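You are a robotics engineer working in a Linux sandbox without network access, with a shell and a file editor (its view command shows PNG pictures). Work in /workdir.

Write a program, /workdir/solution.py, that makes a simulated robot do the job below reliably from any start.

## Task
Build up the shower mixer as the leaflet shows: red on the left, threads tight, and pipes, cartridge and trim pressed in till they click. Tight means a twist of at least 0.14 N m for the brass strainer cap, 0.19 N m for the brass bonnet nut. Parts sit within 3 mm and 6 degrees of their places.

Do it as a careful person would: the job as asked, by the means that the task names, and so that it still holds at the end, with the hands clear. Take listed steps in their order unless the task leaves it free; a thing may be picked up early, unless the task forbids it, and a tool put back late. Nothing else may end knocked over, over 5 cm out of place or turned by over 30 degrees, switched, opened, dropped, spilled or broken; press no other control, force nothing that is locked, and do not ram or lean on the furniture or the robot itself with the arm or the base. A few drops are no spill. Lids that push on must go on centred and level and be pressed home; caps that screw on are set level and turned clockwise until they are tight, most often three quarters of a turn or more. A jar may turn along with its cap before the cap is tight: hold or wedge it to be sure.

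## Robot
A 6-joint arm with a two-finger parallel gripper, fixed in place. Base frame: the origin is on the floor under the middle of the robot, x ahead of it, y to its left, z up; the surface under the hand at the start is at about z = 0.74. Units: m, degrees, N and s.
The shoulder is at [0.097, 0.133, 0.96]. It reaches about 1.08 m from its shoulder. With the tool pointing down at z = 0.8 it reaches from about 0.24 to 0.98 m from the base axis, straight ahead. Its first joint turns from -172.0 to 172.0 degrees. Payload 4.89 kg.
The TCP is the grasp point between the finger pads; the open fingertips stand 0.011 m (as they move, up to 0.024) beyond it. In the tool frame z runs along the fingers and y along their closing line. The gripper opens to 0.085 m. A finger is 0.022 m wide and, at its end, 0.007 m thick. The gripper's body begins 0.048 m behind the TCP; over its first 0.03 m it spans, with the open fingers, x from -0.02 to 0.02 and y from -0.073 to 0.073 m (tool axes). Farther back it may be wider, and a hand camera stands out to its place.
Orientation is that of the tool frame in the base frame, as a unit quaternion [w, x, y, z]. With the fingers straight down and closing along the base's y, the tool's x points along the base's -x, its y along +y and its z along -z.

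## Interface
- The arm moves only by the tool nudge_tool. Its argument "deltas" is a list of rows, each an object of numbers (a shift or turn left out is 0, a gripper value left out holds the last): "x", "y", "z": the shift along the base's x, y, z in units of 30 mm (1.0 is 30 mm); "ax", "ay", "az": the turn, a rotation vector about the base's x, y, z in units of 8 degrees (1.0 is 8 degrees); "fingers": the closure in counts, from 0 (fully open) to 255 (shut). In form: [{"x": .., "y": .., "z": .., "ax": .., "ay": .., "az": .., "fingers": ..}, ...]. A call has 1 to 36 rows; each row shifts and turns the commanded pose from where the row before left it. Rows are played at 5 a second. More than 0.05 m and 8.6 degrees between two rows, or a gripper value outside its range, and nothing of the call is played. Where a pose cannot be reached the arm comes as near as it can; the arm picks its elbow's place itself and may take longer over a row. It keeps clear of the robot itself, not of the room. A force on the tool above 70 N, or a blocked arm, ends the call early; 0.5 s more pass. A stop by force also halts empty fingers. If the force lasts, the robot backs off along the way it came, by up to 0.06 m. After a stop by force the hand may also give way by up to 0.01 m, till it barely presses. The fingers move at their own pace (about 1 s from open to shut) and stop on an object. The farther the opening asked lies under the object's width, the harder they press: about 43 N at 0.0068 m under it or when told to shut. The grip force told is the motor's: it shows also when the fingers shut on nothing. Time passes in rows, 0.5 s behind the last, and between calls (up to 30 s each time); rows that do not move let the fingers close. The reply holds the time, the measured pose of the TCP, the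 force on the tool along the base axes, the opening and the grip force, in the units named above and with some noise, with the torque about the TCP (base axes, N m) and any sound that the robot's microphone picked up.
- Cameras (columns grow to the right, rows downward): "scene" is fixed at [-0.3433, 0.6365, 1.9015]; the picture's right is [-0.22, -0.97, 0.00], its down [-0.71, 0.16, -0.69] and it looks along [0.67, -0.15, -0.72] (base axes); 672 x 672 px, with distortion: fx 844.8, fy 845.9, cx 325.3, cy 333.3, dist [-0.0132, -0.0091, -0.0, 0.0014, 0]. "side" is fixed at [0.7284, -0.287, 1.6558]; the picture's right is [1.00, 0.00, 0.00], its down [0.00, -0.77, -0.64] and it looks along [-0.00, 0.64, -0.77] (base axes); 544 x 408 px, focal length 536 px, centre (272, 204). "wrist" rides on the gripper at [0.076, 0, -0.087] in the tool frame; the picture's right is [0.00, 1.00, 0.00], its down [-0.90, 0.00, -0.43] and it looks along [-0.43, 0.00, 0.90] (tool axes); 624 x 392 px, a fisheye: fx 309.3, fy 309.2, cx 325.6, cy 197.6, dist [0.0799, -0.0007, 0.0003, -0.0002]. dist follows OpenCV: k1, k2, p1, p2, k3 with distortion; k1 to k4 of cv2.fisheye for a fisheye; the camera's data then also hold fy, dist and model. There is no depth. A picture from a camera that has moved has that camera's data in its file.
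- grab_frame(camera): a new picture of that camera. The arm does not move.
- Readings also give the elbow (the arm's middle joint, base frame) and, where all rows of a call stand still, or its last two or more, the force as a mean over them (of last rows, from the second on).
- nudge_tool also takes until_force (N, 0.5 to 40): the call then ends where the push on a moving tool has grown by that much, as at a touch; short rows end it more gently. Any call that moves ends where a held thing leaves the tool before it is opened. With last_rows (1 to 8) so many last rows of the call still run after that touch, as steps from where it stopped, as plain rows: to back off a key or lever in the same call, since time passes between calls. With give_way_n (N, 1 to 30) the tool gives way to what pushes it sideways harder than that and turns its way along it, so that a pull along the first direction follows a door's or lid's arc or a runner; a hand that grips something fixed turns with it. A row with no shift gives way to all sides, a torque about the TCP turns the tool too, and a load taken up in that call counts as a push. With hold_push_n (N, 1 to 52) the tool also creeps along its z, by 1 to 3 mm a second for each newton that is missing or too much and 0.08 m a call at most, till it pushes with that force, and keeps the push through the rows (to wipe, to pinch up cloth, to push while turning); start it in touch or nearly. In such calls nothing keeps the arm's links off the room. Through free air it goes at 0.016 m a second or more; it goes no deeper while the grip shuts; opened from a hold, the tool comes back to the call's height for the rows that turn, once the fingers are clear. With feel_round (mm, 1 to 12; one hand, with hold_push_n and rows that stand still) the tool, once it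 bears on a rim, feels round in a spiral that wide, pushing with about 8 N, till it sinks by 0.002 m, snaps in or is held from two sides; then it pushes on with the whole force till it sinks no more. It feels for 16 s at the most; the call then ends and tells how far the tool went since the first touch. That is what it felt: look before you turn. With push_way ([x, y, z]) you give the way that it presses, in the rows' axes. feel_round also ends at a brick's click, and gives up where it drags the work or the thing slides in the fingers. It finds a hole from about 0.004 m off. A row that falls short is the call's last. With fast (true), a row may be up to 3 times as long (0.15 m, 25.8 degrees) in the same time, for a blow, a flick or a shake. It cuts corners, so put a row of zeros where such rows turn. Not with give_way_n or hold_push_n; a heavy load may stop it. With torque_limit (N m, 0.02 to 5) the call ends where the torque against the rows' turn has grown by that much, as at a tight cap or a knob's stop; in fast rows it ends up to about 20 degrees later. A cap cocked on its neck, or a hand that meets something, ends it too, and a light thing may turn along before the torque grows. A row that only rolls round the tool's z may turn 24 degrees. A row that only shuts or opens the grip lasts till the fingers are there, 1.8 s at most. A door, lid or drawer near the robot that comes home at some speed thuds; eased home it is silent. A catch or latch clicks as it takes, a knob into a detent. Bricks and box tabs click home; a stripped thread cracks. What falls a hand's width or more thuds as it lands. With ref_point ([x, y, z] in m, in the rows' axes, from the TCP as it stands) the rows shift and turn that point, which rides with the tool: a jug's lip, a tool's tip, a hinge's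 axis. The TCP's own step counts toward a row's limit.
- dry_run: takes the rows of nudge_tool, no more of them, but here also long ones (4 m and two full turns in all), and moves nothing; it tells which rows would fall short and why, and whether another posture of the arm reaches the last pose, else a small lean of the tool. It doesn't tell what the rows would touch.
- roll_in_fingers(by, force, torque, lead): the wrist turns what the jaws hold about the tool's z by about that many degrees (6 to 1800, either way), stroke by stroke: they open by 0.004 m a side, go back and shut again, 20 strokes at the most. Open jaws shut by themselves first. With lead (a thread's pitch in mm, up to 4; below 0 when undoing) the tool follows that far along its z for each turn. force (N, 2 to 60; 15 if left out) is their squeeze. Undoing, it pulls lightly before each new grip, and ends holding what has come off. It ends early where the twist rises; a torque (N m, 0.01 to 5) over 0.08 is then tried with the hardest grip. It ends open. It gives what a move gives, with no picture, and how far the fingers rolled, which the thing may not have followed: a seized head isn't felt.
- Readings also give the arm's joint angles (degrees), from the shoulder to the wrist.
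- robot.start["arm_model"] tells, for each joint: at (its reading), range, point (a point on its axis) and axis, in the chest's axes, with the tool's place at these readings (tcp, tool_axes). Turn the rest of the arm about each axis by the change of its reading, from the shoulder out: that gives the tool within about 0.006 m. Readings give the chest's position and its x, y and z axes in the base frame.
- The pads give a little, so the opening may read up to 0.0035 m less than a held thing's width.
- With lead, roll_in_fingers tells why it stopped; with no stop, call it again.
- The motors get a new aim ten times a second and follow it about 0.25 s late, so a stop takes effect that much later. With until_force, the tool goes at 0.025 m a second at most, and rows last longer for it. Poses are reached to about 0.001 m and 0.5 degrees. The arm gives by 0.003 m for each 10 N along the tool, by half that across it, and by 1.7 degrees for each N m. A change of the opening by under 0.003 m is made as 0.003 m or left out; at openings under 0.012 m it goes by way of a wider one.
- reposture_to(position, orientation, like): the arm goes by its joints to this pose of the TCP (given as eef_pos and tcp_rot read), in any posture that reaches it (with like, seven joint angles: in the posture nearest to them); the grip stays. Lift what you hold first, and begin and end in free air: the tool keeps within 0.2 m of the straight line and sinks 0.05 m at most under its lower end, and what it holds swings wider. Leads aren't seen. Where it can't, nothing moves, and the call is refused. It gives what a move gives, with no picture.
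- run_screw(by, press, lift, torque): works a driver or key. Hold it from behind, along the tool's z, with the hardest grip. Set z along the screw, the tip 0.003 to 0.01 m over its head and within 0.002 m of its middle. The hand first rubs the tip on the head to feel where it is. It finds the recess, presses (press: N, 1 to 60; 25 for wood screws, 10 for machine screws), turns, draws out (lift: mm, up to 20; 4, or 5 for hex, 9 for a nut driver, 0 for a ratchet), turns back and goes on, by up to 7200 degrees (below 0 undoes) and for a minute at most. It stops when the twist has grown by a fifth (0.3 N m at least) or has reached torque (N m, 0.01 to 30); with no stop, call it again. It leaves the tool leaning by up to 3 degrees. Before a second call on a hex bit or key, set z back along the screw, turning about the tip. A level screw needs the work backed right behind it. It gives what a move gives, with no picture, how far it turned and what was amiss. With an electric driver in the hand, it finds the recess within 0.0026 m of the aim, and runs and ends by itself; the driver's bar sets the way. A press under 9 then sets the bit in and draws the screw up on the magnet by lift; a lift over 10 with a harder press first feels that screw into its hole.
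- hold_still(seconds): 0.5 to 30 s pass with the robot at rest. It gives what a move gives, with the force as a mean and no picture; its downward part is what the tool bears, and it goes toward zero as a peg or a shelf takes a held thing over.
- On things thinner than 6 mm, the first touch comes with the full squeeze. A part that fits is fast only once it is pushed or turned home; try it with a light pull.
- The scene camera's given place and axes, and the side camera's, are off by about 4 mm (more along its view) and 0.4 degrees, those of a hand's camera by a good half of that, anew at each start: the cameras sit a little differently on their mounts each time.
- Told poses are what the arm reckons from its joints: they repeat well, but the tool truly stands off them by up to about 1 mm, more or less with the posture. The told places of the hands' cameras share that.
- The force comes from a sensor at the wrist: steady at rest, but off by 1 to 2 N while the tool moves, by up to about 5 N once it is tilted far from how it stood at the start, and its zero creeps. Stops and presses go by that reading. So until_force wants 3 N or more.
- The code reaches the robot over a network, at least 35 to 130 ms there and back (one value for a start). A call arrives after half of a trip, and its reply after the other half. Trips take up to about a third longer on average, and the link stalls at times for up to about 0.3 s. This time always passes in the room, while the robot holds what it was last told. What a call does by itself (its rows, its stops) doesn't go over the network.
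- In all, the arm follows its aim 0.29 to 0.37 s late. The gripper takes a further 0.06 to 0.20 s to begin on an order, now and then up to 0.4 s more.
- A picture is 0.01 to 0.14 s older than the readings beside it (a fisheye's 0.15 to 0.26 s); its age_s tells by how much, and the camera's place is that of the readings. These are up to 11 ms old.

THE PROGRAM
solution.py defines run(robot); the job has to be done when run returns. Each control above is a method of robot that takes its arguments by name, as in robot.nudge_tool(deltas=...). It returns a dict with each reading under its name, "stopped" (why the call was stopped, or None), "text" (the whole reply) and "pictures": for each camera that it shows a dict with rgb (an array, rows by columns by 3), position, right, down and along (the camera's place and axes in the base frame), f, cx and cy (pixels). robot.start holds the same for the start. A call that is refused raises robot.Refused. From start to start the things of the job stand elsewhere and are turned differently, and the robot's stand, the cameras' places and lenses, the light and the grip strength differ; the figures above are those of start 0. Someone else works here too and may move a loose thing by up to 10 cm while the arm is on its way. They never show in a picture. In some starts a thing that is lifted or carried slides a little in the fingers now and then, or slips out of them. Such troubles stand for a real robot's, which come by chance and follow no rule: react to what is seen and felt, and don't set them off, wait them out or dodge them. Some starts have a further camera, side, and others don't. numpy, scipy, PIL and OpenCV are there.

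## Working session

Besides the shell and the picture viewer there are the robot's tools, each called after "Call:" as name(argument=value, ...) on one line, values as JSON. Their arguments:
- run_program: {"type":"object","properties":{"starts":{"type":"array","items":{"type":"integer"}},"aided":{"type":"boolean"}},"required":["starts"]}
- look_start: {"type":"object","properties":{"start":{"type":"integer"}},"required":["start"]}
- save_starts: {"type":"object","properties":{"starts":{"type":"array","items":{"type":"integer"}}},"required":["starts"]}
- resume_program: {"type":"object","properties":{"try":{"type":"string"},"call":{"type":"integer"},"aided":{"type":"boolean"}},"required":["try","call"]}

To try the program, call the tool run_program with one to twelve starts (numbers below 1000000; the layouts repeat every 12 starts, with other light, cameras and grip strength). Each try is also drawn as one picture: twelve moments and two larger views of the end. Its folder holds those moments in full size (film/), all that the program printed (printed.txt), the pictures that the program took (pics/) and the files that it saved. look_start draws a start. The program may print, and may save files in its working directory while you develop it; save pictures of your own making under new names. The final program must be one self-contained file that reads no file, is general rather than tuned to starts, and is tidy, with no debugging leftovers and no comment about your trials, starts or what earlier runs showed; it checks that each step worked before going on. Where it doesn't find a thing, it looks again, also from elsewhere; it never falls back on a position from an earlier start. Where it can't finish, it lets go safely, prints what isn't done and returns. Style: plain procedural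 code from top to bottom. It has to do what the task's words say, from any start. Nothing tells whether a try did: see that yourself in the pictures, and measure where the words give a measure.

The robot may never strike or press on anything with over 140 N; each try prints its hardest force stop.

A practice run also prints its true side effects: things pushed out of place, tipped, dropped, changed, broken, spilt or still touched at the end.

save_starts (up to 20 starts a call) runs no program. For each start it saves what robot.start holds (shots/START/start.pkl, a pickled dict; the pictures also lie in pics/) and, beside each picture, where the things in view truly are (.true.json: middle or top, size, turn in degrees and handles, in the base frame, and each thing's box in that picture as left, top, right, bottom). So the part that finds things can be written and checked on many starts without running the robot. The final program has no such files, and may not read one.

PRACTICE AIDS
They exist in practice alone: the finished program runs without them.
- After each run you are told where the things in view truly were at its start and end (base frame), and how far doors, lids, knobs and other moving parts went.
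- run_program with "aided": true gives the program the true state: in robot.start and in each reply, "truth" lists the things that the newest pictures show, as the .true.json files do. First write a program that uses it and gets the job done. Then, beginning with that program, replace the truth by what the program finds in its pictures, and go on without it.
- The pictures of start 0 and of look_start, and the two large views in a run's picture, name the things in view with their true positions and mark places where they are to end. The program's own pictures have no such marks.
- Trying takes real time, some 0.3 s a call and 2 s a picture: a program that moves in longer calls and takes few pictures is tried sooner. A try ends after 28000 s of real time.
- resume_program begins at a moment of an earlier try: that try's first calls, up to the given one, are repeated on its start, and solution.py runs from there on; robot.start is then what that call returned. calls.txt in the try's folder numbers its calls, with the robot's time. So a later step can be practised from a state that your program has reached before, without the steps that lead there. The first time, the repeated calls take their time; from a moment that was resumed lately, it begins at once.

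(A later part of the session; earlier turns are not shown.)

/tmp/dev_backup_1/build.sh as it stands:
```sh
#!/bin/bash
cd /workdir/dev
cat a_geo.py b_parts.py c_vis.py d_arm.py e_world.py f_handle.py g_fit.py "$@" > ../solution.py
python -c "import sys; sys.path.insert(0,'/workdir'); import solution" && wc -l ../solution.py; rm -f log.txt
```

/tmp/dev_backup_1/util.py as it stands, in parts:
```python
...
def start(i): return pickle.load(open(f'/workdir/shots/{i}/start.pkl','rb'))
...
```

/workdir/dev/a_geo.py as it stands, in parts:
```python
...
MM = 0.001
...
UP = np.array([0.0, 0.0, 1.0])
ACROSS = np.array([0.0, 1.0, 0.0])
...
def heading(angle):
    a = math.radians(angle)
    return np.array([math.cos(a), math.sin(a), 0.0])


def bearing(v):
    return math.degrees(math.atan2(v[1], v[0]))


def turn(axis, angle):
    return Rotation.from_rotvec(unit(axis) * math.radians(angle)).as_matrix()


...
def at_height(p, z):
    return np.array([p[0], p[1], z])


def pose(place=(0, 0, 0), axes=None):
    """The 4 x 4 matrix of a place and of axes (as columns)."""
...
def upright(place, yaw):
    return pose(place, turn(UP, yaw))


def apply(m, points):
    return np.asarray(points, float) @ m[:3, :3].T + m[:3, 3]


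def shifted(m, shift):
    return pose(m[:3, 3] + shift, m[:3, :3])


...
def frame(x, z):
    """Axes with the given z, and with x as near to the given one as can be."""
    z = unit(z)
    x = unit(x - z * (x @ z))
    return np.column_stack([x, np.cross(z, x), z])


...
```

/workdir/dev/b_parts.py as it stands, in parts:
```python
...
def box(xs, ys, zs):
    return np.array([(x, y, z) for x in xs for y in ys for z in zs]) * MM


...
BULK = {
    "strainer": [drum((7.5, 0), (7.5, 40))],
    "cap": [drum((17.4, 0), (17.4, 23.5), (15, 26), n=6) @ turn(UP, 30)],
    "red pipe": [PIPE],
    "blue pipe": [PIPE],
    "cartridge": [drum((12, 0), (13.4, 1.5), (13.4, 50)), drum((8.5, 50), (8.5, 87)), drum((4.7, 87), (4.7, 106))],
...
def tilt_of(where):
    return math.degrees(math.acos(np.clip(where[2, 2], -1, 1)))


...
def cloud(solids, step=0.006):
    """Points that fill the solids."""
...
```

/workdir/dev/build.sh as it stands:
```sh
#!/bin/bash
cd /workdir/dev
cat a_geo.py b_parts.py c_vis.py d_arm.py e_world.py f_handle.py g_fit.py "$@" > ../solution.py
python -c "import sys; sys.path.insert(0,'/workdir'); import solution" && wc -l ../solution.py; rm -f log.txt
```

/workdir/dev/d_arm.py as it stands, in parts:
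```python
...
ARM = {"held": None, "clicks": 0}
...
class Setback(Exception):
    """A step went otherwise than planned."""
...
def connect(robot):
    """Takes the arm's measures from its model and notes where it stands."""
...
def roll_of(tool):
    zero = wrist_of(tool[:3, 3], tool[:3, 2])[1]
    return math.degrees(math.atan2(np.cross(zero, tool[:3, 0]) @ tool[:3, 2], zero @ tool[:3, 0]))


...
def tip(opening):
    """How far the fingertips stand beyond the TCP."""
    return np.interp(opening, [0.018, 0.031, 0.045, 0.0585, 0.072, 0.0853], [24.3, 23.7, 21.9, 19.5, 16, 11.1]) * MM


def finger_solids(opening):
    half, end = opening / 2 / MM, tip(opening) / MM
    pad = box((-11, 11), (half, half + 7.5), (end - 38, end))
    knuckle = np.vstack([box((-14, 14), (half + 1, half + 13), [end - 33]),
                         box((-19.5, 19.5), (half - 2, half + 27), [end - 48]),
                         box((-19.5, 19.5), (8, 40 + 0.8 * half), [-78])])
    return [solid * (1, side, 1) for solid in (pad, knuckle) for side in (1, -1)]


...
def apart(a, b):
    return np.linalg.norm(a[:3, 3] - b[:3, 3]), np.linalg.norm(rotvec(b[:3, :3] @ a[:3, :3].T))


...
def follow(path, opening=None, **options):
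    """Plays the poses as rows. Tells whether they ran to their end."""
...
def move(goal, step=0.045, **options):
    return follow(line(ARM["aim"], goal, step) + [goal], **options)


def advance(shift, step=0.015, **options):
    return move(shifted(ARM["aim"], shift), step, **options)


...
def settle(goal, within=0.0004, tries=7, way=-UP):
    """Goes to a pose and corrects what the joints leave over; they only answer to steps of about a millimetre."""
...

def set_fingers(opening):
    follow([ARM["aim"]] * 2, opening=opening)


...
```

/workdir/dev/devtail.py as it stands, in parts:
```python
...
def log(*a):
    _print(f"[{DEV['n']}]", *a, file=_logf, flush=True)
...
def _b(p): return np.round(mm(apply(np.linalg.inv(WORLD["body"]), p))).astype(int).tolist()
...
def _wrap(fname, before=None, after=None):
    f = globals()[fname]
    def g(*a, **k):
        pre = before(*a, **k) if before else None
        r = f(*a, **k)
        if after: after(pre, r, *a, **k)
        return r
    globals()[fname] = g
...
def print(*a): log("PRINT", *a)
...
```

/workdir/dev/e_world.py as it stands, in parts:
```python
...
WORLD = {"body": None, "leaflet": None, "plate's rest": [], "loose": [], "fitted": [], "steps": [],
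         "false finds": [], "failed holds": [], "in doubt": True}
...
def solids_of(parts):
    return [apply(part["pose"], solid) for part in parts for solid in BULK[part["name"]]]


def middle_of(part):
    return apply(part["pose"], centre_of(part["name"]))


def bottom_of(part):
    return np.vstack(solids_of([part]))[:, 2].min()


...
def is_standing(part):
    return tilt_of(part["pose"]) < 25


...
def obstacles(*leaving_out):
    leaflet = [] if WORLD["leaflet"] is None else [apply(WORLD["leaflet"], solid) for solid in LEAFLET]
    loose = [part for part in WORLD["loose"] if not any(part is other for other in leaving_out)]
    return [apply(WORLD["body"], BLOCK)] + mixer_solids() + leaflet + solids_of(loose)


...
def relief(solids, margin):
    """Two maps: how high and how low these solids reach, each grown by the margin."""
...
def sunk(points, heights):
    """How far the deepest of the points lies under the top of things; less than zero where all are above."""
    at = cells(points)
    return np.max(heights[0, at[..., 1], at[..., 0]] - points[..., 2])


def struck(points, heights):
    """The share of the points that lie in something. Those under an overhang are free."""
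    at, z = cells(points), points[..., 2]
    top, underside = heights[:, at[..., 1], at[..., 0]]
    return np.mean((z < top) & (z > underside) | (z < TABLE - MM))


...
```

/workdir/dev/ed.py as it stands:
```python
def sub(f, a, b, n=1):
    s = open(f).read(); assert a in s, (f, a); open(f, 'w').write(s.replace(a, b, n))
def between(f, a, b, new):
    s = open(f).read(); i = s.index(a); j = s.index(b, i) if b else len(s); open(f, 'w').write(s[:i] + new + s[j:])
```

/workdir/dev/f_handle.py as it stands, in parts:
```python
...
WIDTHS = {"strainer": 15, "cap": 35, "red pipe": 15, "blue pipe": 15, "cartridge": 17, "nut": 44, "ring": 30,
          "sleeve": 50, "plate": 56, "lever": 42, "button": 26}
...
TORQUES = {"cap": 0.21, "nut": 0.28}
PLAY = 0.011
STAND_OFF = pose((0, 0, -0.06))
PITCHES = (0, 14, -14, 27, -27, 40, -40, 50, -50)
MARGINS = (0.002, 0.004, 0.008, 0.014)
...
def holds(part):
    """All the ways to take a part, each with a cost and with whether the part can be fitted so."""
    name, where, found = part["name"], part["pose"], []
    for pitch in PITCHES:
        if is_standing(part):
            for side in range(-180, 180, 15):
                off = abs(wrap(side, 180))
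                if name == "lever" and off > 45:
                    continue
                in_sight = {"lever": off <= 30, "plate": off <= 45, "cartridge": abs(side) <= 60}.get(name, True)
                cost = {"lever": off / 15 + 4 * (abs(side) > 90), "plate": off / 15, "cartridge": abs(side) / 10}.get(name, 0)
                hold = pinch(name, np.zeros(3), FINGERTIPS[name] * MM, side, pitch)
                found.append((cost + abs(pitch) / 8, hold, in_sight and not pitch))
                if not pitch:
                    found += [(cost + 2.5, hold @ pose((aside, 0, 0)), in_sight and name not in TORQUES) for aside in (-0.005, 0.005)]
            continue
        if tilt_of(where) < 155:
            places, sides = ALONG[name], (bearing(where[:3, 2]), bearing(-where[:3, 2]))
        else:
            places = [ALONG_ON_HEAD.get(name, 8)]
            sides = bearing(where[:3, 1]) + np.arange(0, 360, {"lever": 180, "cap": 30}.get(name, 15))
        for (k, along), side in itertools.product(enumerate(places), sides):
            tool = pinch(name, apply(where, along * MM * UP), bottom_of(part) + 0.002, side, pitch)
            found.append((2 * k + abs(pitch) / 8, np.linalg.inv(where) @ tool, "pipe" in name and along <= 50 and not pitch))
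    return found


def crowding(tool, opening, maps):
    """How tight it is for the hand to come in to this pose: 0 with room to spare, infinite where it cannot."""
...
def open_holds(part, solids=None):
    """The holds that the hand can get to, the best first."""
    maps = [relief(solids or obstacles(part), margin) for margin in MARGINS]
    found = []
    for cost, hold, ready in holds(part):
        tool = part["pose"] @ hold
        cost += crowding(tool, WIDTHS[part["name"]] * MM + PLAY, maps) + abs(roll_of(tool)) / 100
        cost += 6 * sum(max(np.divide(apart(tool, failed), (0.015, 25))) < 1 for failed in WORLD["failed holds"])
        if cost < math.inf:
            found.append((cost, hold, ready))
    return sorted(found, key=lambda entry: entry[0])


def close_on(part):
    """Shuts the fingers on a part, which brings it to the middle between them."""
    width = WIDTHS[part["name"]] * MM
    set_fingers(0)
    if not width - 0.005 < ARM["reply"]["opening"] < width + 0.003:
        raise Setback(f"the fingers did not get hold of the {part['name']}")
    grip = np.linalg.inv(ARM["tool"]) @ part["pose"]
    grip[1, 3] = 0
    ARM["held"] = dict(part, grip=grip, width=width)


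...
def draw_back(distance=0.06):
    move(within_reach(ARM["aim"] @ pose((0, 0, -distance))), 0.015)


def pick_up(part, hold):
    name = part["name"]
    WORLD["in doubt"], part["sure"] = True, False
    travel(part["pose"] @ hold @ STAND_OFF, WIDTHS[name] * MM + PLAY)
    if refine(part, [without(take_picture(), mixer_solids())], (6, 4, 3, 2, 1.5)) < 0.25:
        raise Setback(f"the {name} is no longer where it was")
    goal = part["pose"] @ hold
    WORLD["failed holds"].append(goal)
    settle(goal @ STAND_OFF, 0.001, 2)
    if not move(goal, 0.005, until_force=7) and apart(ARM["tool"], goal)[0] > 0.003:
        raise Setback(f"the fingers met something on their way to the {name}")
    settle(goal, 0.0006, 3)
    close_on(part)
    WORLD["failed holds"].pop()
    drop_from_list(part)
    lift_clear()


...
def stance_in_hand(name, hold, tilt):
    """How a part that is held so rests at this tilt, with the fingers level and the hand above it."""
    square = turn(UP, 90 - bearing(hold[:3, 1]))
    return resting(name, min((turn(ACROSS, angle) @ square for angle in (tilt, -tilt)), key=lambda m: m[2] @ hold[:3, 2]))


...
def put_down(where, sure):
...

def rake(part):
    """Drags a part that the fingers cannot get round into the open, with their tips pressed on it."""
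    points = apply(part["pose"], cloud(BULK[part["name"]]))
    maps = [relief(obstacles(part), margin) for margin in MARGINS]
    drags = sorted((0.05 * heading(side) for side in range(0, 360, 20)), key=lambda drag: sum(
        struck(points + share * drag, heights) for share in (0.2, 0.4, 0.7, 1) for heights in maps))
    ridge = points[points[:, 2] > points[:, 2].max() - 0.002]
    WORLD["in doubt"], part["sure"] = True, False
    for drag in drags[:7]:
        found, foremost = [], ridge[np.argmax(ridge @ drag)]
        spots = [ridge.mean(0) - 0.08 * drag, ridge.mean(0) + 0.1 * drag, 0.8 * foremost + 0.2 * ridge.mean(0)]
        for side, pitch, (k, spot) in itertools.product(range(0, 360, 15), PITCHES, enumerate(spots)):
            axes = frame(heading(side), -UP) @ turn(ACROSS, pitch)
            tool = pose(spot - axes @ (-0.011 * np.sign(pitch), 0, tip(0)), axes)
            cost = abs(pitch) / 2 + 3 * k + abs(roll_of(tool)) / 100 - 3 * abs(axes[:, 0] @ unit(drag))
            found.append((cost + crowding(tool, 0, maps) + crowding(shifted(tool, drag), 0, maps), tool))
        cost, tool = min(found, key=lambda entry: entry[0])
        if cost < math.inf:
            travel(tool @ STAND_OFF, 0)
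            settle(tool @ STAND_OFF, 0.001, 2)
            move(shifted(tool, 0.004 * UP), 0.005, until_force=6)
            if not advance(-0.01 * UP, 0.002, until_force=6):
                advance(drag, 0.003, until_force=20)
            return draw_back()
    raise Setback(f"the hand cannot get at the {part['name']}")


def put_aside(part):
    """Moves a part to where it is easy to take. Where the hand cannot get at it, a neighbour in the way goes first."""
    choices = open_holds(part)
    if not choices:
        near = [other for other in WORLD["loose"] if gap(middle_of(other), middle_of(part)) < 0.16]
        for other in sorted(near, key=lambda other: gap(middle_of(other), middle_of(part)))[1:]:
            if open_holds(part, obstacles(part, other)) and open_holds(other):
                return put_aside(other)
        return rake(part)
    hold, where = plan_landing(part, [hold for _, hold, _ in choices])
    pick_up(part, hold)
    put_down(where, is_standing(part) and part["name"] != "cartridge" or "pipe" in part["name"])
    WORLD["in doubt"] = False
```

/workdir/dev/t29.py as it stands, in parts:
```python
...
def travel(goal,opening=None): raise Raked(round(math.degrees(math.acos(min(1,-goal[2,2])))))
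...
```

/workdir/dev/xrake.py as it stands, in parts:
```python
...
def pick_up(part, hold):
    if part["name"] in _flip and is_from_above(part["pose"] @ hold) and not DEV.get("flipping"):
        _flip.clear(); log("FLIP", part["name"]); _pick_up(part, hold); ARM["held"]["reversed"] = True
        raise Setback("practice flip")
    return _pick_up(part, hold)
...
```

```bash
cd /workdir/dev; cat t27.py; cat t17.py; cat ed.py; cat t29.py; ls /tmp/world*.pkl
```

```text
# coverage: random fallen parts near the mixer and the leaflet; which can be taken, raked, or neither
import sys,time
exec(open('/workdir/dev/lib.py').read())
class R: pass
class Raked(Exception): pass
def travel(goal,opening=None): raise Raked(round(math.degrees(math.acos(min(1,-goal[2,2])))))
rng=np.random.default_rng(int(sys.argv[1]));import collections;C=collections.Counter()
for it in range(int(sys.argv[2])):
    n=12+rng.integers(12);ARM['held']=None;r=R();r.start=start(n%12);connect(r);WORLD.update(pickle.load(open(f'/tmp/world{n}.pkl','rb')))
    k=rng.integers(13);name=WORLD['steps'][k]['name'];WORLD['fitted']=WORLD['steps'][:k]
    for s in WORLD['steps'][:k+1]: drop_from_list([p for p in WORLD['loose'] if p['name']==s['name']][0])
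    kind=rng.choice(['block side','leaflet','on block'],p=[.5,.25,.25])
    if name=='plate' or (kind=='on block' and (k>10 or name in('cartridge','sleeve') or 'pipe' in name)): continue
    H=relief(obstacles()[kind=='on block':],0.0001);B=WORLD['body']
    for _ in range(200):
        ss=stances(name,rng.choice(TILTS[name]));st=ss[rng.integers(len(ss))];pts=apply(st,cloud(BULK[name]))
        if kind=='on block':
            p=apply(B,(rng.uniform(-100,100)*MM,rng.uniform(-62,62)*MM,0.0384))
            if not struck(pts+p,H): break
            continue
        if kind=='leaflet': p=apply(B,(rng.uniform(-.2,.2),0.17,0));d=B[:3,1]
        else: a=rng.uniform(0,360);p=apply(B,0.2*heading(a));d=-B[:3,:3]@heading(a)
        if struck(pts+p,H): continue
        while not struck(pts+p+0.001*d,H) and gap(p,B[:3,3])<0.4: p=p+0.001*d
        break
    part=dict(name=name,pose=shifted(st,p),sure=True);WORLD['loose'].append(part);t0=time.time()
    if open_holds(part): res='hold'
    else:
        try: rake(part)
        except Raked as e: res='rake'
        except Setback: res='none';print(n,kind,name,round(tilt_of(st)),apply(np.linalg.inv(B),p).round(3),round(bearing(st[:3,2])-bearing(B[:3,0])),round(time.time()-t0))
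    C[str(kind),res]+=1
print(sorted(C.items()))
import sys,time
exec(open('/workdir/dev/lib.py').read())
class R: pass
def desc(part,hold):
    tool=part['pose']@hold
    c=[c for c,h,r in open_holds(part) if np.allclose(h,hold)][0]
    return f"{part['name']}(t{math.degrees(math.acos(min(1,-tool[2,2]))):.0f},c{c:.0f})"
def pick_up(part,hold):
    out.append(desc(part,hold));ARM['held']=dict(part,grip=np.linalg.inv(hold));WORLD["loose"] = [o for o in WORLD["loose"] if o is not part]
def put_down(where,sure):
    p=ARM['held'];ARM['held']=None;tool=where@np.linalg.inv(p['grip'])
    out[-1]+=f"->{apply(np.linalg.inv(WORLD['body']),where[:3,3])[:2].round(2).tolist()}t{math.degrees(math.acos(min(1,-tool[2,2]))):.0f}".replace(' ','');WORLD['loose'].append(dict(name=p['name'],pose=where,sure=sure))
def examine(part): part['lug known']=part['name']=='cartridge' and is_standing(part);part['sure']=True
for n in map(int,sys.argv[1:]):
    ARM['held']=None;r=R();r.start=start(n%12);connect(r);t0=time.time();WORLD.update(pickle.load(open(f'/tmp/world{n}.pkl','rb')));WORLD['in doubt']=False;out=[]
    for step in WORLD['steps']:
        try: fetch(step)
        except Setback as e: out.append(f'FAIL {e}');break
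        if 't0,c0' in out[-1] or 't0,c1)' in out[-1] or 't0,c2)' in out[-1]: out.pop()
        WORLD['fitted'].append(step)
    print(n,round(time.time()-t0),*out,flush=True)
def sub(f, a, b, n=1):
    s = open(f).read(); assert a in s, (f, a); open(f, 'w').write(s.replace(a, b, n))
def between(f, a, b, new):
    s = open(f).read(); i = s.index(a); j = s.index(b, i) if b else len(s); open(f, 'w').write(s[:i] + new + s[j:])
from onblock import *
import time
exec(open('/workdir/dev/lib.py').read())
r=R();r.start=start(0);connect(r)
class Raked(Exception): pass
def travel(goal,opening=None): raise Raked(round(math.degrees(math.acos(min(1,-goal[2,2])))))
for d,n,name,p,t,ns,B in cases(sys.argv[1:]):
    if p[2]>70: continue
    c=apply(B,np.array(p)*MM);WORLD.update(body=B,loose=[],fitted=[],steps=list_steps(B),leaflet=B@pose((0,.25,0)))
    WORLD['fitted']=WORLD['steps'][:{'strainer':0,'cap':2,'nut':7}[name]]
    P=[without(wq(d,m),mixer_solids()) for m in ns[::2]]
    part=dict(name=name,pose=best_rest(name,P,at_height(c,TABLE+BLOCK[-1,2]))['pose'],sure=True);WORLD['loose']=[part]
    H=open_holds(part)
    if H: res=f'hold c{H[0][0]:.0f} n{len(H)}'
    else:
        try: rake(part)
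        except Raked as e: res=f'rake t{e}'
        except Setback: res='none'
    print(d[-2:],name,p,t,res,flush=True)
/tmp/world12.pkl
/tmp/world13.pkl
/tmp/world14.pkl
/tmp/world15.pkl
/tmp/world16.pkl
/tmp/world17.pkl
/tmp/world18.pkl
/tmp/world19.pkl
/tmp/world20.pkl
/tmp/world21.pkl
/tmp/world22.pkl
/tmp/world23.pkl
```

```bash
cd /workdir/dev; mkdir -p old/v23; cp [a-g]_*.py old/v23/; cat > /tmp/e.py <<'EOF'
from ed import *
sub('d_arm.py', '''                         box((-19.5, 19.5), (8, 40 + 0.8 * half), [-78])])''',
'''                         box((-16, 16), (8, 62 + 0.16 * half), (-58 - 0.5 * half, -88))])''')
sub('d_arm.py', '''def set_fingers(opening):
    follow([ARM["aim"]] * 2, opening=opening)''', '''def set_fingers(opening):
    return follow([ARM["aim"]] * 2, opening=opening)''')
sub('f_handle.py', '''        cost += 6 * sum(max(np.divide(apart(tool, failed), (0.015, 25))) < 1 for failed in WORLD["failed holds"])
''', '''        failures = sum(max(np.divide(apart(tool, failed), (0.015, 25))) < 1 for failed in WORLD["failed holds"])
        cost += 6 * failures if failures < 3 else math.inf
''')
sub('f_handle.py', '''    set_fingers(0)
    if not width - 0.005 < ARM["reply"]["opening"] < width + 0.003:''', '''    if not (set_fingers(0) and width - 0.005 < ARM["reply"]["opening"] < width + 0.003):''')
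sub('f_handle.py', '''    if not move(goal, 0.005, until_force=7) and apart(ARM["tool"], goal)[0] > 0.003:
        raise Setback(f"the fingers met something on their way to the {name}")
    settle(goal, 0.0006, 3)
''', '''    if move(goal, 0.005, until_force=7):
        settle(goal, 0.0006, 3)
    elif apart(ARM["tool"], goal)[0] > 0.003:
        raise Setback(f"the fingers met something on their way to the {name}")
''')
between('f_handle.py', 'def rake(part):', 'def put_aside', '''def lanes(part):
    """The ways in which a part can slide into the open, each with the length that takes."""
    middle, others = middle_of(part), obstacles(part)
    core = 0.7 * apply(part["pose"], cloud(BULK[part["name"]])) + 0.3 * middle
    tight, roomy = relief(others, MM), relief(others, 0.025)
    for side in bearing(part["pose"][:3, 2] + 0.01 * WORLD["body"][:3, 0]) + np.arange(0, 360, 15):
        for length in np.arange(0.01, 0.25, 0.01):
            if struck(core + length * heading(side), tight):
                break
            if length > 0.025 and sunk(at_height(middle, bottom_of(part) + 0.03) + length * heading(side), roomy) < 0:
                yield side, length
                break


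def shove(part):
    """Pushes a part that the fingers cannot get round into the open, with their shut tips."""
    middle, points, found = middle_of(part), np.vstack(solids_of([part])), [(math.inf, None, None)]
    before, after = ([relief(solids, margin) for margin in MARGINS] for solids in (obstacles(), obstacles(part)))
    for (side, length), aside, twist, pitch in itertools.product(lanes(part), (0, -8, 8), range(0, 360, 90), PITCHES):
        way, axes = heading(side), frame(heading(side + twist), -UP) @ turn(ACROSS, pitch)
        behind = middle + way * (np.min((points - middle) @ way) - 0.016) + aside * MM * heading(side + 90)
        tool = pose(at_height(behind, bottom_of(part) + 0.003 + 0.011 * abs(axes[2, 0])) - tip(0) * axes[:, 2], axes)
        cost = 50 * length + abs(aside) / 4 + abs(pitch) / 4 + abs(roll_of(tool)) / 100 + crowding(tool, 0, before)
        for share in np.arange(length + 0.005, 0, -0.015):
            cost += 0 if cost == math.inf else crowding(shifted(tool, share * way), 0, after) * 0.015 / length
        found.append((cost, tool, (length + 0.005) * way))
    cost, tool, stroke = min(found, key=lambda entry: entry[0])
    WORLD["in doubt"], part["sure"] = True, False
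    if cost == math.inf:
        raise Setback(f"the hand cannot get at the {part['name']}")
    travel(tool @ STAND_OFF, 0)
    settle(tool @ STAND_OFF, 0.001, 2)
    if move(tool, 0.005, until_force=6):
        advance(stroke, 0.003, until_force=12)
    draw_back()


''')
sub('f_handle.py', 'return rake(part)', 'return shove(part)')
for f in ('t27.py','t29.py'):
    s=open(f).read().replace('rake(part)','shove(part)'); open(f,'w').write(s)
EOF
python /tmp/e.py 2>&1 || (cp /tmp/e.py . && python e.py; rm e.py); ./build.sh devtail.py; (time python t27.py 1 120) > /tmp/a1.txt 2>&1 & (cd /workdir/dev; sleep 5; time python t17.py 12 13 14 15 16 17 18 19 20 21 22 23) > /tmp/a2.txt 2>&1; wait; cat /tmp/a1.txt /tmp/a2.txt
```

```text
Traceback (most recent call last):
  File "/tmp/e.py", line 1, in <module>
    from ed import *
ModuleNotFoundError: No module named 'ed'
1571 ../solution.py
12 on block cap 90 [0.065 0.048 0.038] 207 1
12 block side button 90 [0.067 0.085 0.   ] 225 1
22 on block ring 0 [0.061 0.036 0.038] 45 1
13 block side strainer 0 [-0.011  0.078  0.   ] 45 1
18 on block strainer 0 [0.085 0.02  0.038] 45 1
21 block side blue pipe 90 [-0.122  0.049  0.   ] 69 1
23 leaflet lever 90 [-0.006  0.237  0.   ] -81 0
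21 on block strainer 180 [0.08  0.027 0.038] 45 1
14 block side nut 180 [-0.132 -0.021  0.   ] 45 1
21 block side strainer 180 [-0.001  0.079  0.   ] 45 1
13 block side strainer 0 [0.008 0.079 0.   ] 45 1
21 on block ring 90 [-0.068  0.04   0.038] 207 0
12 leaflet lever 90 [-0.044  0.19   0.   ] 225 1
22 on block nut 180 [0.065 0.037 0.038] 45 1
[(('block side', 'hold'), 35), (('block side', 'none'), 6), (('block side', 'rake'), 10), (('leaflet', 'hold'), 17), (('leaflet', 'none'), 2), (('leaflet', 'rake'), 10), (('on block', 'hold'), 12), (('on block', 'none'), 6), (('on block', 'rake'), 2)]

real	0m42.983s
user	0m39.538s
sys	0m3.219s
12 28 strainer(t27,c4)->[0.24,-0.12]t27 cap(t0,c3) cartridge(t40,c5)->[-0.26,-0.18]t50 cartridge(t0,c3) ring(t14,c2)->[0.3,0.02]t14 sleeve(t27,c3)->[0.32,0.0]t27 plate(t30,c4)->[-0.36,-0.06]t27 lever(t27,c7)->[0.32,-0.12]t27
13 38 cap(t0,c5) plate(t0,c0)->[-0.44,-0.16]t0 cartridge(t0,c1)->[-0.29,-0.14]t0 cartridge(t40,c6)->[-0.24,-0.14]t50 cartridge(t0,c5) lever(t14,c2)->[0.34,0.06]t14 button(t0,c5)
14 37 strainer(t0,c8) ring(t0,c0)->[0.34,-0.12]t0 cartridge(t0,c0)->[-0.48,-0.14]t0 cartridge(t40,c6)->[-0.44,-0.14]t50 cartridge(t0,c6) plate(t24,c6)->[-0.4,-0.08]t27 button(t0,c3)
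15 34 blue pipe(t0,c5) cartridge(t40,c5)->[-0.3,-0.06]t50 cartridge(t0,c4) plate(t36,c6)->[-0.34,-0.04]t40 button(t14,c4)->[0.14,0.14]t14
16 49 cartridge(t40,c6)->[-0.44,-0.14]t50 cartridge(t0,c6) plate(t37,c5)->[-0.4,-0.06]t40
17 31 cartridge(t0,c0)->[-0.22,-0.07]t0 cartridge(t40,c5)->[-0.22,-0.12]t50 cartridge(t0,c4) sleeve(t0,c3) plate(t16,c4)->[-0.34,-0.14]t14
18 49 cartridge(t40,c6)->[-0.34,-0.08]t50 plate(t36,c5)->[-0.34,-0.04]t40 lever(t27,c7)->[0.34,-0.02]t27
19 45 plate(t0,c1)->[-0.44,-0.02]t0 cartridge(t40,c6)->[-0.38,-0.22]t50 cartridge(t0,c3) nut(t14,c2)->[0.44,-0.14]t14 ring(t14,c2)->[-0.18,-0.1]t14 lever(t14,c3)->[0.34,-0.08]t14 button(t14,c5)->[0.18,-0.1]t14
20 31 strainer(t0,c8) cap(t14,c2)->[0.28,0.1]t14 cartridge(t40,c6)->[-0.32,-0.14]t50 cartridge(t0,c4) ring(t0,c3) plate(t20,c5)->[-0.42,-0.04]t27
21 44 strainer(t0,c8) strainer(t27,c3)->[0.22,-0.14]t27 cap(t14,c2)->[0.44,-0.12]t14 button(t14,c4)->[0.18,-0.1]t14 cartridge(t40,c6)->[-0.28,-0.1]t50
22 42 cartridge(t0,c0)->[-0.29,-0.19]t0 cartridge(t40,c5)->[-0.28,-0.2]t50 cartridge(t0,c4) plate(t22,c3)->[-0.38,-0.06]t27 button(t40,c5)->[0.02,-0.16]t40
23 50 cap(t40,c5)->[0.28,0.04]t40 blue pipe(t0,c7) cartridge(t0,c0)->[-0.46,-0.1]t0 cartridge(t40,c5)->[-0.44,-0.1]t50 cartridge(t0,c6) button(t0,c5)->[0.28,0.04]t0 plate(t27,c4)->[-0.34,-0.08]t27 lever(t0,c3)

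real	7m58.217s
user	7m43.309s
sys	0m11.692s
```

```bash
cd /workdir/dev; cat > t30.py <<'EOF'
import sys,time
exec(open('/workdir/dev/lib.py').read())
class R: pass
n=13;r=R();r.start=start(n%12);connect(r);WORLD.update(pickle.load(open(f'/tmp/world{n}.pkl','rb')))
B=WORLD['body'];part=dict(name='strainer',pose=B@pose((-0.011,0.078,0)),sure=True);WORLD['loose'].append(part)
print(B[:3,3],bearing(B[:3,0]));print([(round(s-bearing(B[:3,0])),round(l,2)) for s,l in lanes(part)])
middle, points = middle_of(part), np.vstack(solids_of([part]))
before, after = ([relief(solids, margin) for margin in MARGINS] for solids in (obstacles(), obstacles(part)))
for (side, length), aside, twist, pitch in itertools.product(lanes(part), (0, -8, 8), range(0, 360, 90), PITCHES):
    way, axes = heading(side), frame(heading(side + twist), -UP) @ turn(ACROSS, pitch)
    behind = middle + way * (np.min((points - middle) @ way) - 0.016) + aside * MM * heading(side + 90)
    tool = pose(at_height(behind, bottom_of(part) + 0.003 + 0.011 * abs(axes[2, 0])) - tip(0) * axes[:, 2], axes)
    c=crowding(tool, 0, before)
    if c<math.inf: print(round(side-bearing(B[:3,0])),aside,twist,pitch,c,[crowding(shifted(tool, share * way), 0, after) for share in np.arange(length + 0.005, 0, -0.015)])
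EOF
python t30.py
```

```text
[0.5376 0.4667 0.74  ] -44.83176147033346
[(0, np.float64(0.15)), (60, np.float64(0.08)), (75, np.float64(0.06)), (90, np.float64(0.03)), (105, np.float64(0.03)), (120, np.float64(0.03)), (135, np.float64(0.03)), (150, np.float64(0.04)), (165, np.float64(0.07))]
0 8 270 14 12 [np.int64(5), np.int64(12), inf, np.int64(12), inf, inf, inf, inf, np.int64(5), np.int64(5), np.int64(5)]
```

```bash
cd /workdir/dev; cat > e.py <<'EOF'
from ed import *
sub('f_handle.py', '''                if not pitch:
                    found += [(cost + 2.5, hold @ pose((aside, 0, 0)), in_sight and name not in TORQUES) for aside in (-0.005, 0.005)]
''', '''                for aside in () if pitch else (-5, 5, -8, 8):
                    ready = in_sight and name not in TORQUES and abs(aside) < 6
                    found.append((cost + abs(aside) / 2, hold @ pose((aside * MM, 0, 0)), ready))
''')
sub('f_handle.py', '''    for (side, length), aside, twist, pitch in itertools.product(lanes(part), (0, -8, 8), range(0, 360, 90), PITCHES):
''', '''    options = itertools.product(lanes(part), (0, -7, 7, -12, 12), range(0, 360, 90), PITCHES)
    for (side, length), aside, twist, pitch in options:
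''')
EOF
python e.py; ./build.sh devtail.py; (time python t27.py 1 120) > /tmp/a1.txt 2>&1 & (time python t27.py 2 160) > /tmp/a2.txt 2>&1; wait; cat /tmp/a1.txt /tmp/a2.txt
```

```text
1573 ../solution.py
12 block side button 90 [0.067 0.085 0.   ] 225 1
22 on block ring 0 [0.061 0.036 0.038] 45 1
21 block side blue pipe 90 [-0.122  0.049  0.   ] 69 1
21 on block strainer 180 [0.08  0.027 0.038] 45 1
14 block side nut 180 [-0.132 -0.021  0.   ] 45 2
21 block side strainer 180 [-0.001  0.079  0.   ] 45 1
21 on block ring 90 [-0.068  0.04   0.038] 207 1
22 on block nut 180 [0.065 0.037 0.038] 45 1
[(('block side', 'hold'), 37), (('block side', 'none'), 4), (('block side', 'rake'), 10), (('leaflet', 'hold'), 17), (('leaflet', 'rake'), 12), (('on block', 'hold'), 13), (('on block', 'none'), 4), (('on block', 'rake'), 3)]

real	1m6.024s
user	1m1.427s
sys	0m3.413s
18 block side button 0 [-0.123 -0.044  0.   ] 45 2
18 block side ring 0 [-0.125  0.035  0.   ] 45 2
15 block side button 90 [0.124 0.046 0.   ] -87 2
18 on block ring 90 [-0.06   0.038  0.038] 201 1
22 block side button 0 [ 0.123 -0.027  0.   ] 45 2
23 block side ring 90 [ 0.125 -0.002  0.   ] 141 1
15 block side nut 90 [-0.049  0.089  0.   ] 63 1
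16 on block cap 90 [-0.071  0.04   0.038] 195 1
18 block side ring 0 [ 0.125 -0.03   0.   ] 45 2
22 on block cap 180 [-0.061  0.041  0.038] 57 1
22 leaflet nut 90 [-0.045  0.173  0.   ] -69 1
23 leaflet strainer 90 [0.18  0.358 0.   ] 123 1
[(('block side', 'hold'), 41), (('block side', 'none'), 7), (('block side', 'rake'), 29), (('leaflet', 'hold'), 20), (('leaflet', 'none'), 2), (('leaflet', 'rake'), 8), (('on block', 'hold'), 14), (('on block', 'none'), 3), (('on block', 'rake'), 3)]

real	2m3.510s
user	1m56.786s
sys	0m5.214s
```

```bash
cd /workdir/dev; cat > xwall.py <<'EOF'

# practice: some parts are first pushed against the block's front, so that they have to be shoved
_walled = set(n for n in BULK if n not in WALLED) if "WALLED" in globals() else set()
_rng2 = np.random.default_rng()
_todo = {n for n in ("strainer", "red pipe", "blue pipe", "cartridge", "ring", "button", "cap") if _rng2.random() < 0.6}
_fetch = fetch
def fetch(step):
    name = step["name"]
    if name in _todo and not WORLD["in doubt"]:
        _todo.discard(name); part = next(p for p in WORLD["loose"] if p["name"] == name); B = WORLD["body"]
        try:
            hs = [h for _, h, _ in open_holds(part) if abs((part["pose"] @ h)[2, 2]) > 0.99]
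            maps = [relief(obstacles(part), m) for m in MARGINS]; r = WIDTHS[name] / 2 + 5 * (name == "cartridge")
            best = None
            for x, h, yaw in itertools.product((-70, 70, -50, 50), hs[:6], range(0, 360, 90)):
                st = stance_in_hand(name, h, round(tilt_of(part["pose"]) / 90) * 90)
                where = B @ upright((x * MM, -(70 + r + 24) * MM, 0), yaw) @ st
                if not is_standing(part) and abs(where[:3, 2] @ B[:3, 0]) < 0.9: continue
                push = pose(apply(B, (x * MM, -(70 + 2 * r + 24 + 18) * MM, 0.003 + tip(0))), frame(-B[:3, 1], -UP))
                c = crowding(where @ h, WIDTHS[name] * MM + PLAY, maps) + crowding(push, 0, maps) + _rng2.random()
                if c < math.inf and (best is None or c < best[0]): best = (c, h, where, push)
            if best:
                _, h, where, push = best; log("FORCED WALL", name, _b(where[:3, 3]))
                pick_up(part, h); put_down(where, False)
                travel(push @ STAND_OFF, 0); move(push, 0.005, until_force=6); advance(B[:3, 1] * 0.031, 0.002, until_force=5); advance(-B[:3, 1] * 0.005); draw_back()
                WORLD["in doubt"] = True
        except Setback as e:
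            log("PRINT practice", e); raise
    return _fetch(step)
_wrap("shove", lambda part: log("RAKE", part["name"], _b(middle_of(part)), round(tilt_of(part["pose"])), round(bearing(part["pose"][:3, 2]) - bearing(WORLD["body"][:3, 0]))))
EOF
./build.sh devtail.py xwall.py; cd ..
```

```text
1603 ../solution.py
```

Call:
run_program(starts=[71,72,73,74,75,76], aided=true)

```text
start 71: the program ran to its end; ended at 1643 s after 790 calls; force stops 0; side effects: none; picture: runs/024_start71/film.png
truly, at the start (base frame, m): inlet strainer middle [0.363, 0.731, 0.76], turned -135.0 degrees; inlet strainer middle [0.786, 0.33, 0.76], turned 36.0 degrees; red limit ring middle [0.692, 0.159, 0.746], turned 154.0 degrees; chrome sleeve middle [0.599, 0.347, 0.77], turned -4.0 degrees; red supply pipe middle [0.432, 0.644, 0.748], turned -121.0 degrees; brass strainer cap middle [0.468, 0.406, 0.753], turned -48.0 degrees; blue supply pipe middle [0.873, 0.406, 0.748], turned -112.0 degrees; brass strainer cap middle [0.955, 0.491, 0.753], turned -50.0 degrees; valve cartridge middle [0.262, 0.812, 0.753], turned -16.0 degrees; brass bonnet nut middle [0.781, 0.194, 0.749], turned 43.0 degrees; chrome trim plate middle [0.41, 0.905, 0.759], turned -140.0 degrees; shower lever middle [0.788, 0.485, 0.755], turned 121.0 degrees; white lever button middle [0.697, 0.509, 0.748], turned 62.0 degrees
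truly, at the end (base frame, m): inlet strainer middle [0.526, 0.549, 0.812], turned -153.0 degrees; inlet strainer middle [0.62, 0.455, 0.812], turned 49.0 degrees; red limit ring middle [0.573, 0.502, 0.856], turned -117.0 degrees; chrome sleeve middle [0.573, 0.502, 0.845], turned 16.0 degrees; red supply pipe middle [0.467, 0.608, 0.796], turned -145.0 degrees; brass strainer cap middle [0.526, 0.549, 0.825], turned -117.0 degrees; blue supply pipe middle [0.678, 0.397, 0.796], turned 49.0 degrees; brass strainer cap middle [0.619, 0.455, 0.825], turned 126.0 degrees; valve cartridge middle [0.574, 0.503, 0.845], turned -42.0 degrees; brass bonnet nut middle [0.573, 0.502, 0.841], turned -123.0 degrees; chrome trim plate middle [0.573, 0.502, 0.858], turned -45.0 degrees; shower lever middle [0.547, 0.483, 0.893], turned -53.0 degrees; white lever button middle [0.573, 0.502, 0.91], turned 76.0 degrees; leaflet middle [0.785, 0.788, 0.873], turned -43.0 degrees

start 72: the program ran to its end; ended at 1657 s after 807 calls; force stops 0; side effects: none; picture: runs/024_start72/film.png
truly, at the start (base frame, m): inlet strainer middle [0.628, 0.655, 0.76], turned -142.0 degrees; inlet strainer middle [0.872, 0.459, 0.76], turned 33.0 degrees; red limit ring middle [0.944, 0.335, 0.746], turned -66.0 degrees; chrome sleeve middle [1.013, 0.161, 0.77], turned -12.0 degrees; red supply pipe middle [0.505, 0.61, 0.748], turned -143.0 degrees; brass strainer cap middle [0.472, 0.525, 0.753], turned -36.0 degrees; blue supply pipe middle [0.674, 0.308, 0.748], turned -96.0 degrees; brass strainer cap middle [0.793, 0.22, 0.753], turned -72.0 degrees; valve cartridge middle [0.322, 0.585, 0.753], turned -24.0 degrees; brass bonnet nut middle [0.836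, 0.405, 0.749], turned -102.0 degrees; chrome trim plate middle [0.478, 0.875, 0.758], turned 33.0 degrees; shower lever middle [1.044, 0.244, 0.755], turned 51.0 degrees; white lever button middle [0.917, 0.154, 0.748], turned -174.0 degrees
truly, at the end (base frame, m): inlet strainer middle [0.561, 0.514, 0.812], turned -147.0 degrees; inlet strainer middle [0.655, 0.421, 0.812], turned 26.0 degrees; red limit ring middle [0.944, 0.335, 0.746], turned -66.0 degrees; chrome sleeve middle [1.013, 0.161, 0.77], turned -12.0 degrees; red supply pipe middle [0.603, 0.362, 0.748], turned 45.0 degrees; brass strainer cap middle [0.561, 0.514, 0.825], turned 161.0 degrees; blue supply pipe middle [0.674, 0.308, 0.748], turned -96.0 degrees; brass strainer cap middle [0.655, 0.42, 0.825], turned 94.0 degrees; valve cartridge middle [0.322, 0.585, 0.753], turned -24.0 degrees; brass bonnet nut middle [0.836, 0.405, 0.749], turned -102.0 degrees; chrome trim plate middle [0.478, 0.875, 0.758], turned 33.0 degrees; shower lever middle [1.044, 0.244, 0.755], turned 51.0 degrees; white lever button middle [0.917, 0.154, 0.748], turned -174.0 degrees; leaflet middle [0.837, 0.68, 0.873], turned -47.0 degrees

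start 73: the program ran to its end; ended at 2256 s after 1115 calls; force stops 0; side effects: none; picture: runs/024_start73/film.png
truly, at the start (base frame, m): inlet strainer middle [0.511, 0.608, 0.76], turned 45.0 degrees; inlet strainer middle [0.476, 0.376, 0.76], turned 93.0 degrees; red limit ring middle [0.808, 0.48, 0.746], turned 100.0 degrees; chrome sleeve middle [0.828, 0.171, 0.77], turned 147.0 degrees; red supply pipe middle [0.379, 0.691, 0.748], turned -115.0 degrees; brass strainer cap middle [0.636, 0.514, 0.753], turned 119.0 degrees; blue supply pipe middle [0.794, 0.35, 0.748], turned -171.0 degrees; brass strainer cap middle [0.404, 0.462, 0.753], turned 153.0 degrees; valve cartridge middle [0.312, 0.632, 0.753], turned -100.0 degrees; brass bonnet nut middle [0.614, 0.265, 0.749], turned 139.0 degrees; chrome trim plate middle [0.402, 0.778, 0.763], turned 53.0 degrees; shower lever middle [0.872, 0.398, 0.755], turned -116.0 degrees; white lever button middle [0.683, 0.485, 0.748], turned -59.0 degrees
truly, at the end (base frame, m): inlet strainer middle [0.49, 0.513, 0.812], turned 40.0 degrees; inlet strainer middle [0.585, 0.42, 0.812], turned 53.0 degrees; red limit ring middle [0.537, 0.467, 0.856], turned 114.0 degrees; chrome sleeve middle [0.537, 0.467, 0.845], turned 54.0 degrees; red supply pipe middle [0.432, 0.572, 0.796], turned -139.0 degrees; brass strainer cap middle [0.584, 0.42, 0.825], turned -83.0 degrees; blue supply pipe middle [0.643, 0.361, 0.796], turned 56.0 degrees; brass strainer cap middle [0.491, 0.513, 0.825], turned -46.0 degrees; valve cartridge middle [0.539, 0.468, 0.845], turned -47.0 degrees; brass bonnet nut middle [0.537, 0.467, 0.841], turned -45.0 degrees; chrome trim plate middle [0.537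, 0.467, 0.858], turned -45.0 degrees; shower lever middle [0.515, 0.445, 0.893], turned -46.0 degrees; white lever button middle [0.538, 0.467, 0.91], turned -72.0 degrees; leaflet middle [0.766, 0.73, 0.873], turned -47.0 degrees

start 74: the program ran to its end; ended at 1569 s after 789 calls; force stops 0; side effects: none; picture: runs/024_start74/film.png
truly, at the start (base frame, m): inlet strainer middle [0.308, 0.689, 0.76], turned 116.0 degrees; inlet strainer middle [0.687, 0.506, 0.76], turned -26.0 degrees; red limit ring middle [0.727, 0.378, 0.746], turned -46.0 degrees; chrome sleeve middle [0.854, 0.163, 0.77], turned 170.0 degrees; red supply pipe middle [0.346, 0.599, 0.748], turned -130.0 degrees; brass strainer cap middle [0.5, 0.642, 0.753], turned 40.0 degrees; blue supply pipe middle [0.606, 0.335, 0.748], turned -151.0 degrees; brass strainer cap middle [0.819, 0.416, 0.753], turned -38.0 degrees; valve cartridge middle [0.202, 0.797, 0.753], turned -28.0 degrees; brass bonnet nut middle [0.414, 0.444, 0.749], turned -67.0 degrees; chrome trim plate middle [0.39, 0.932, 0.758], turned 123.0 degrees; shower lever middle [0.708, 0.264, 0.755], turned -66.0 degrees; white lever button middle [0.876, 0.403, 0.748], turned 32.0 degrees
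truly, at the end (base frame, m): inlet strainer middle [0.62, 0.456, 0.812], turned 84.0 degrees; inlet strainer middle [0.527, 0.549, 0.812], turned -17.0 degrees; red limit ring middle [0.573, 0.502, 0.856], turned -31.0 degrees; chrome sleeve middle [0.573, 0.502, 0.845], turned -158.0 degrees; red supply pipe middle [0.467, 0.608, 0.796], turned 58.0 degrees; brass strainer cap middle [0.619, 0.455, 0.825], turned -90.0 degrees; blue supply pipe middle [0.678, 0.397, 0.796], turned 45.0 degrees; brass strainer cap middle [0.526, 0.549, 0.825], turned 137.0 degrees; valve cartridge middle [0.574, 0.503, 0.845], turned -45.0 degrees; brass bonnet nut middle [0.573, 0.502, 0.841], turned 82.0 degrees; chrome trim plate middle [0.573, 0.502, 0.858], turned -45.0 degrees; shower lever middle [0.554, 0.476, 0.893], turned -36.0 degrees; white lever button middle [0.573, 0.502, 0.91], turned 48.0 degrees; leaflet middle [0.803, 0.737, 0.873], turned -50.0 degrees

start 75: the program ran to its end; ended at 2535 s after 1230 calls; force stops 1, the hardest at 70 N; side effects: none; picture: runs/024_start75/film.png
truly, at the start (base frame, m): inlet strainer middle [0.26, 0.744, 0.76], turned -57.0 degrees; inlet strainer middle [0.616, 0.606, 0.76], turned 131.0 degrees; red limit ring middle [0.712, 0.228, 0.746], turned -165.0 degrees; chrome sleeve middle [0.774, 0.474, 0.77], turned 119.0 degrees; red supply pipe middle [0.347, 0.708, 0.748], turned -101.0 degrees; brass strainer cap middle [0.387, 0.448, 0.753], turned 135.0 degrees; blue supply pipe middle [0.615, 0.443, 0.748], turned -171.0 degrees; brass strainer cap middle [0.67, 0.501, 0.753], turned -180.0 degrees; valve cartridge middle [0.153, 0.682, 0.753], turned 117.0 degrees; brass bonnet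 nut middle [0.552, 0.289, 0.749], turned 169.0 degrees; chrome trim plate middle [0.306, 0.986, 0.759], turned -65.0 degrees; shower lever middle [0.519, 0.147, 0.755], turned -1.0 degrees; white lever button middle [0.541, 0.631, 0.748], turned 21.0 degrees
truly, at the end (base frame, m): inlet strainer middle [0.514, 0.491, 0.812], turned -96.0 degrees; inlet strainer middle [0.421, 0.585, 0.812], turned 139.0 degrees; red limit ring middle [0.467, 0.537, 0.856], turned -112.0 degrees; chrome sleeve middle [0.467, 0.537, 0.845], turned -75.0 degrees; red supply pipe middle [0.361, 0.643, 0.796], turned -162.0 degrees; brass strainer cap middle [0.513, 0.491, 0.825], turned -73.0 degrees; blue supply pipe middle [0.572, 0.432, 0.796], turned -136.0 degrees; brass strainer cap middle [0.42, 0.584, 0.825], turned 146.0 degrees; valve cartridge middle [0.468, 0.539, 0.845], turned -43.0 degrees; brass bonnet nut middle [0.467, 0.537, 0.841], turned -3.0 degrees; chrome trim plate middle [0.467, 0.537, 0.858], turned -45.0 degrees; shower lever middle [0.444, 0.516, 0.893], turned -46.0 degrees; white lever button middle [0.467, 0.538, 0.91], turned 5.0 degrees; leaflet middle [0.69, 0.786, 0.873], turned -44.0 degrees

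start 76: the program ran to its end; ended at 1955 s after 989 calls; force stops 0; side effects: none; picture: runs/024_start76/film.png
truly, at the start (base frame, m): inlet strainer middle [0.364, 0.478, 0.76], turned 13.0 degrees; inlet strainer middle [0.676, 0.616, 0.76], turned 165.0 degrees; red limit ring middle [0.74, 0.324, 0.746], turned 8.0 degrees; chrome sleeve middle [0.501, 0.422, 0.77], turned 54.0 degrees; red supply pipe middle [0.406, 0.787, 0.748], turned -132.0 degrees; brass strainer cap middle [0.434, 0.673, 0.753], turned -47.0 degrees; blue supply pipe middle [0.712, 0.517, 0.748], turned -131.0 degrees; brass strainer cap middle [0.855, 0.274, 0.753], turned -71.0 degrees; valve cartridge middle [0.159, 0.701, 0.753], turned -146.0 degrees; brass bonnet nut middle [0.628, 0.35, 0.749], turned -72.0 degrees; chrome trim plate middle [0.398, 0.965, 0.757], turned -92.0 degrees; shower lever middle [0.821, 0.41, 0.755], turned -9.0 degrees; white lever button middle [0.599, 0.683, 0.748], turned -59.0 degrees
truly, at the end (base frame, m): inlet strainer middle [0.491, 0.585, 0.812], turned 12.0 degrees; inlet strainer middle [0.585, 0.491, 0.812], turned 162.0 degrees; red limit ring middle [0.538, 0.537, 0.856], turned 30.0 degrees; chrome sleeve middle [0.537, 0.537, 0.845], turned 62.0 degrees; red supply pipe middle [0.432, 0.643, 0.796], turned 49.0 degrees; brass strainer cap middle [0.584, 0.491, 0.825], turned 48.0 degrees; blue supply pipe middle [0.643, 0.432, 0.796], turned 85.0 degrees; brass strainer cap middle [0.491, 0.584, 0.825], turned -6.0 degrees; valve cartridge middle [0.539, 0.539, 0.845], turned -41.0 degrees; brass bonnet nut middle [0.537, 0.537, 0.841], turned 109.0 degrees; chrome trim plate middle [0.537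, 0.537, 0.858], turned -45.0 degrees; shower lever middle [0.515, 0.515, 0.893], turned -46.0 degrees; white lever button middle [0.538, 0.538, 0.91], turned -64.0 degrees; leaflet middle [0.781, 0.782, 0.873], turned -45.0 degrees
```

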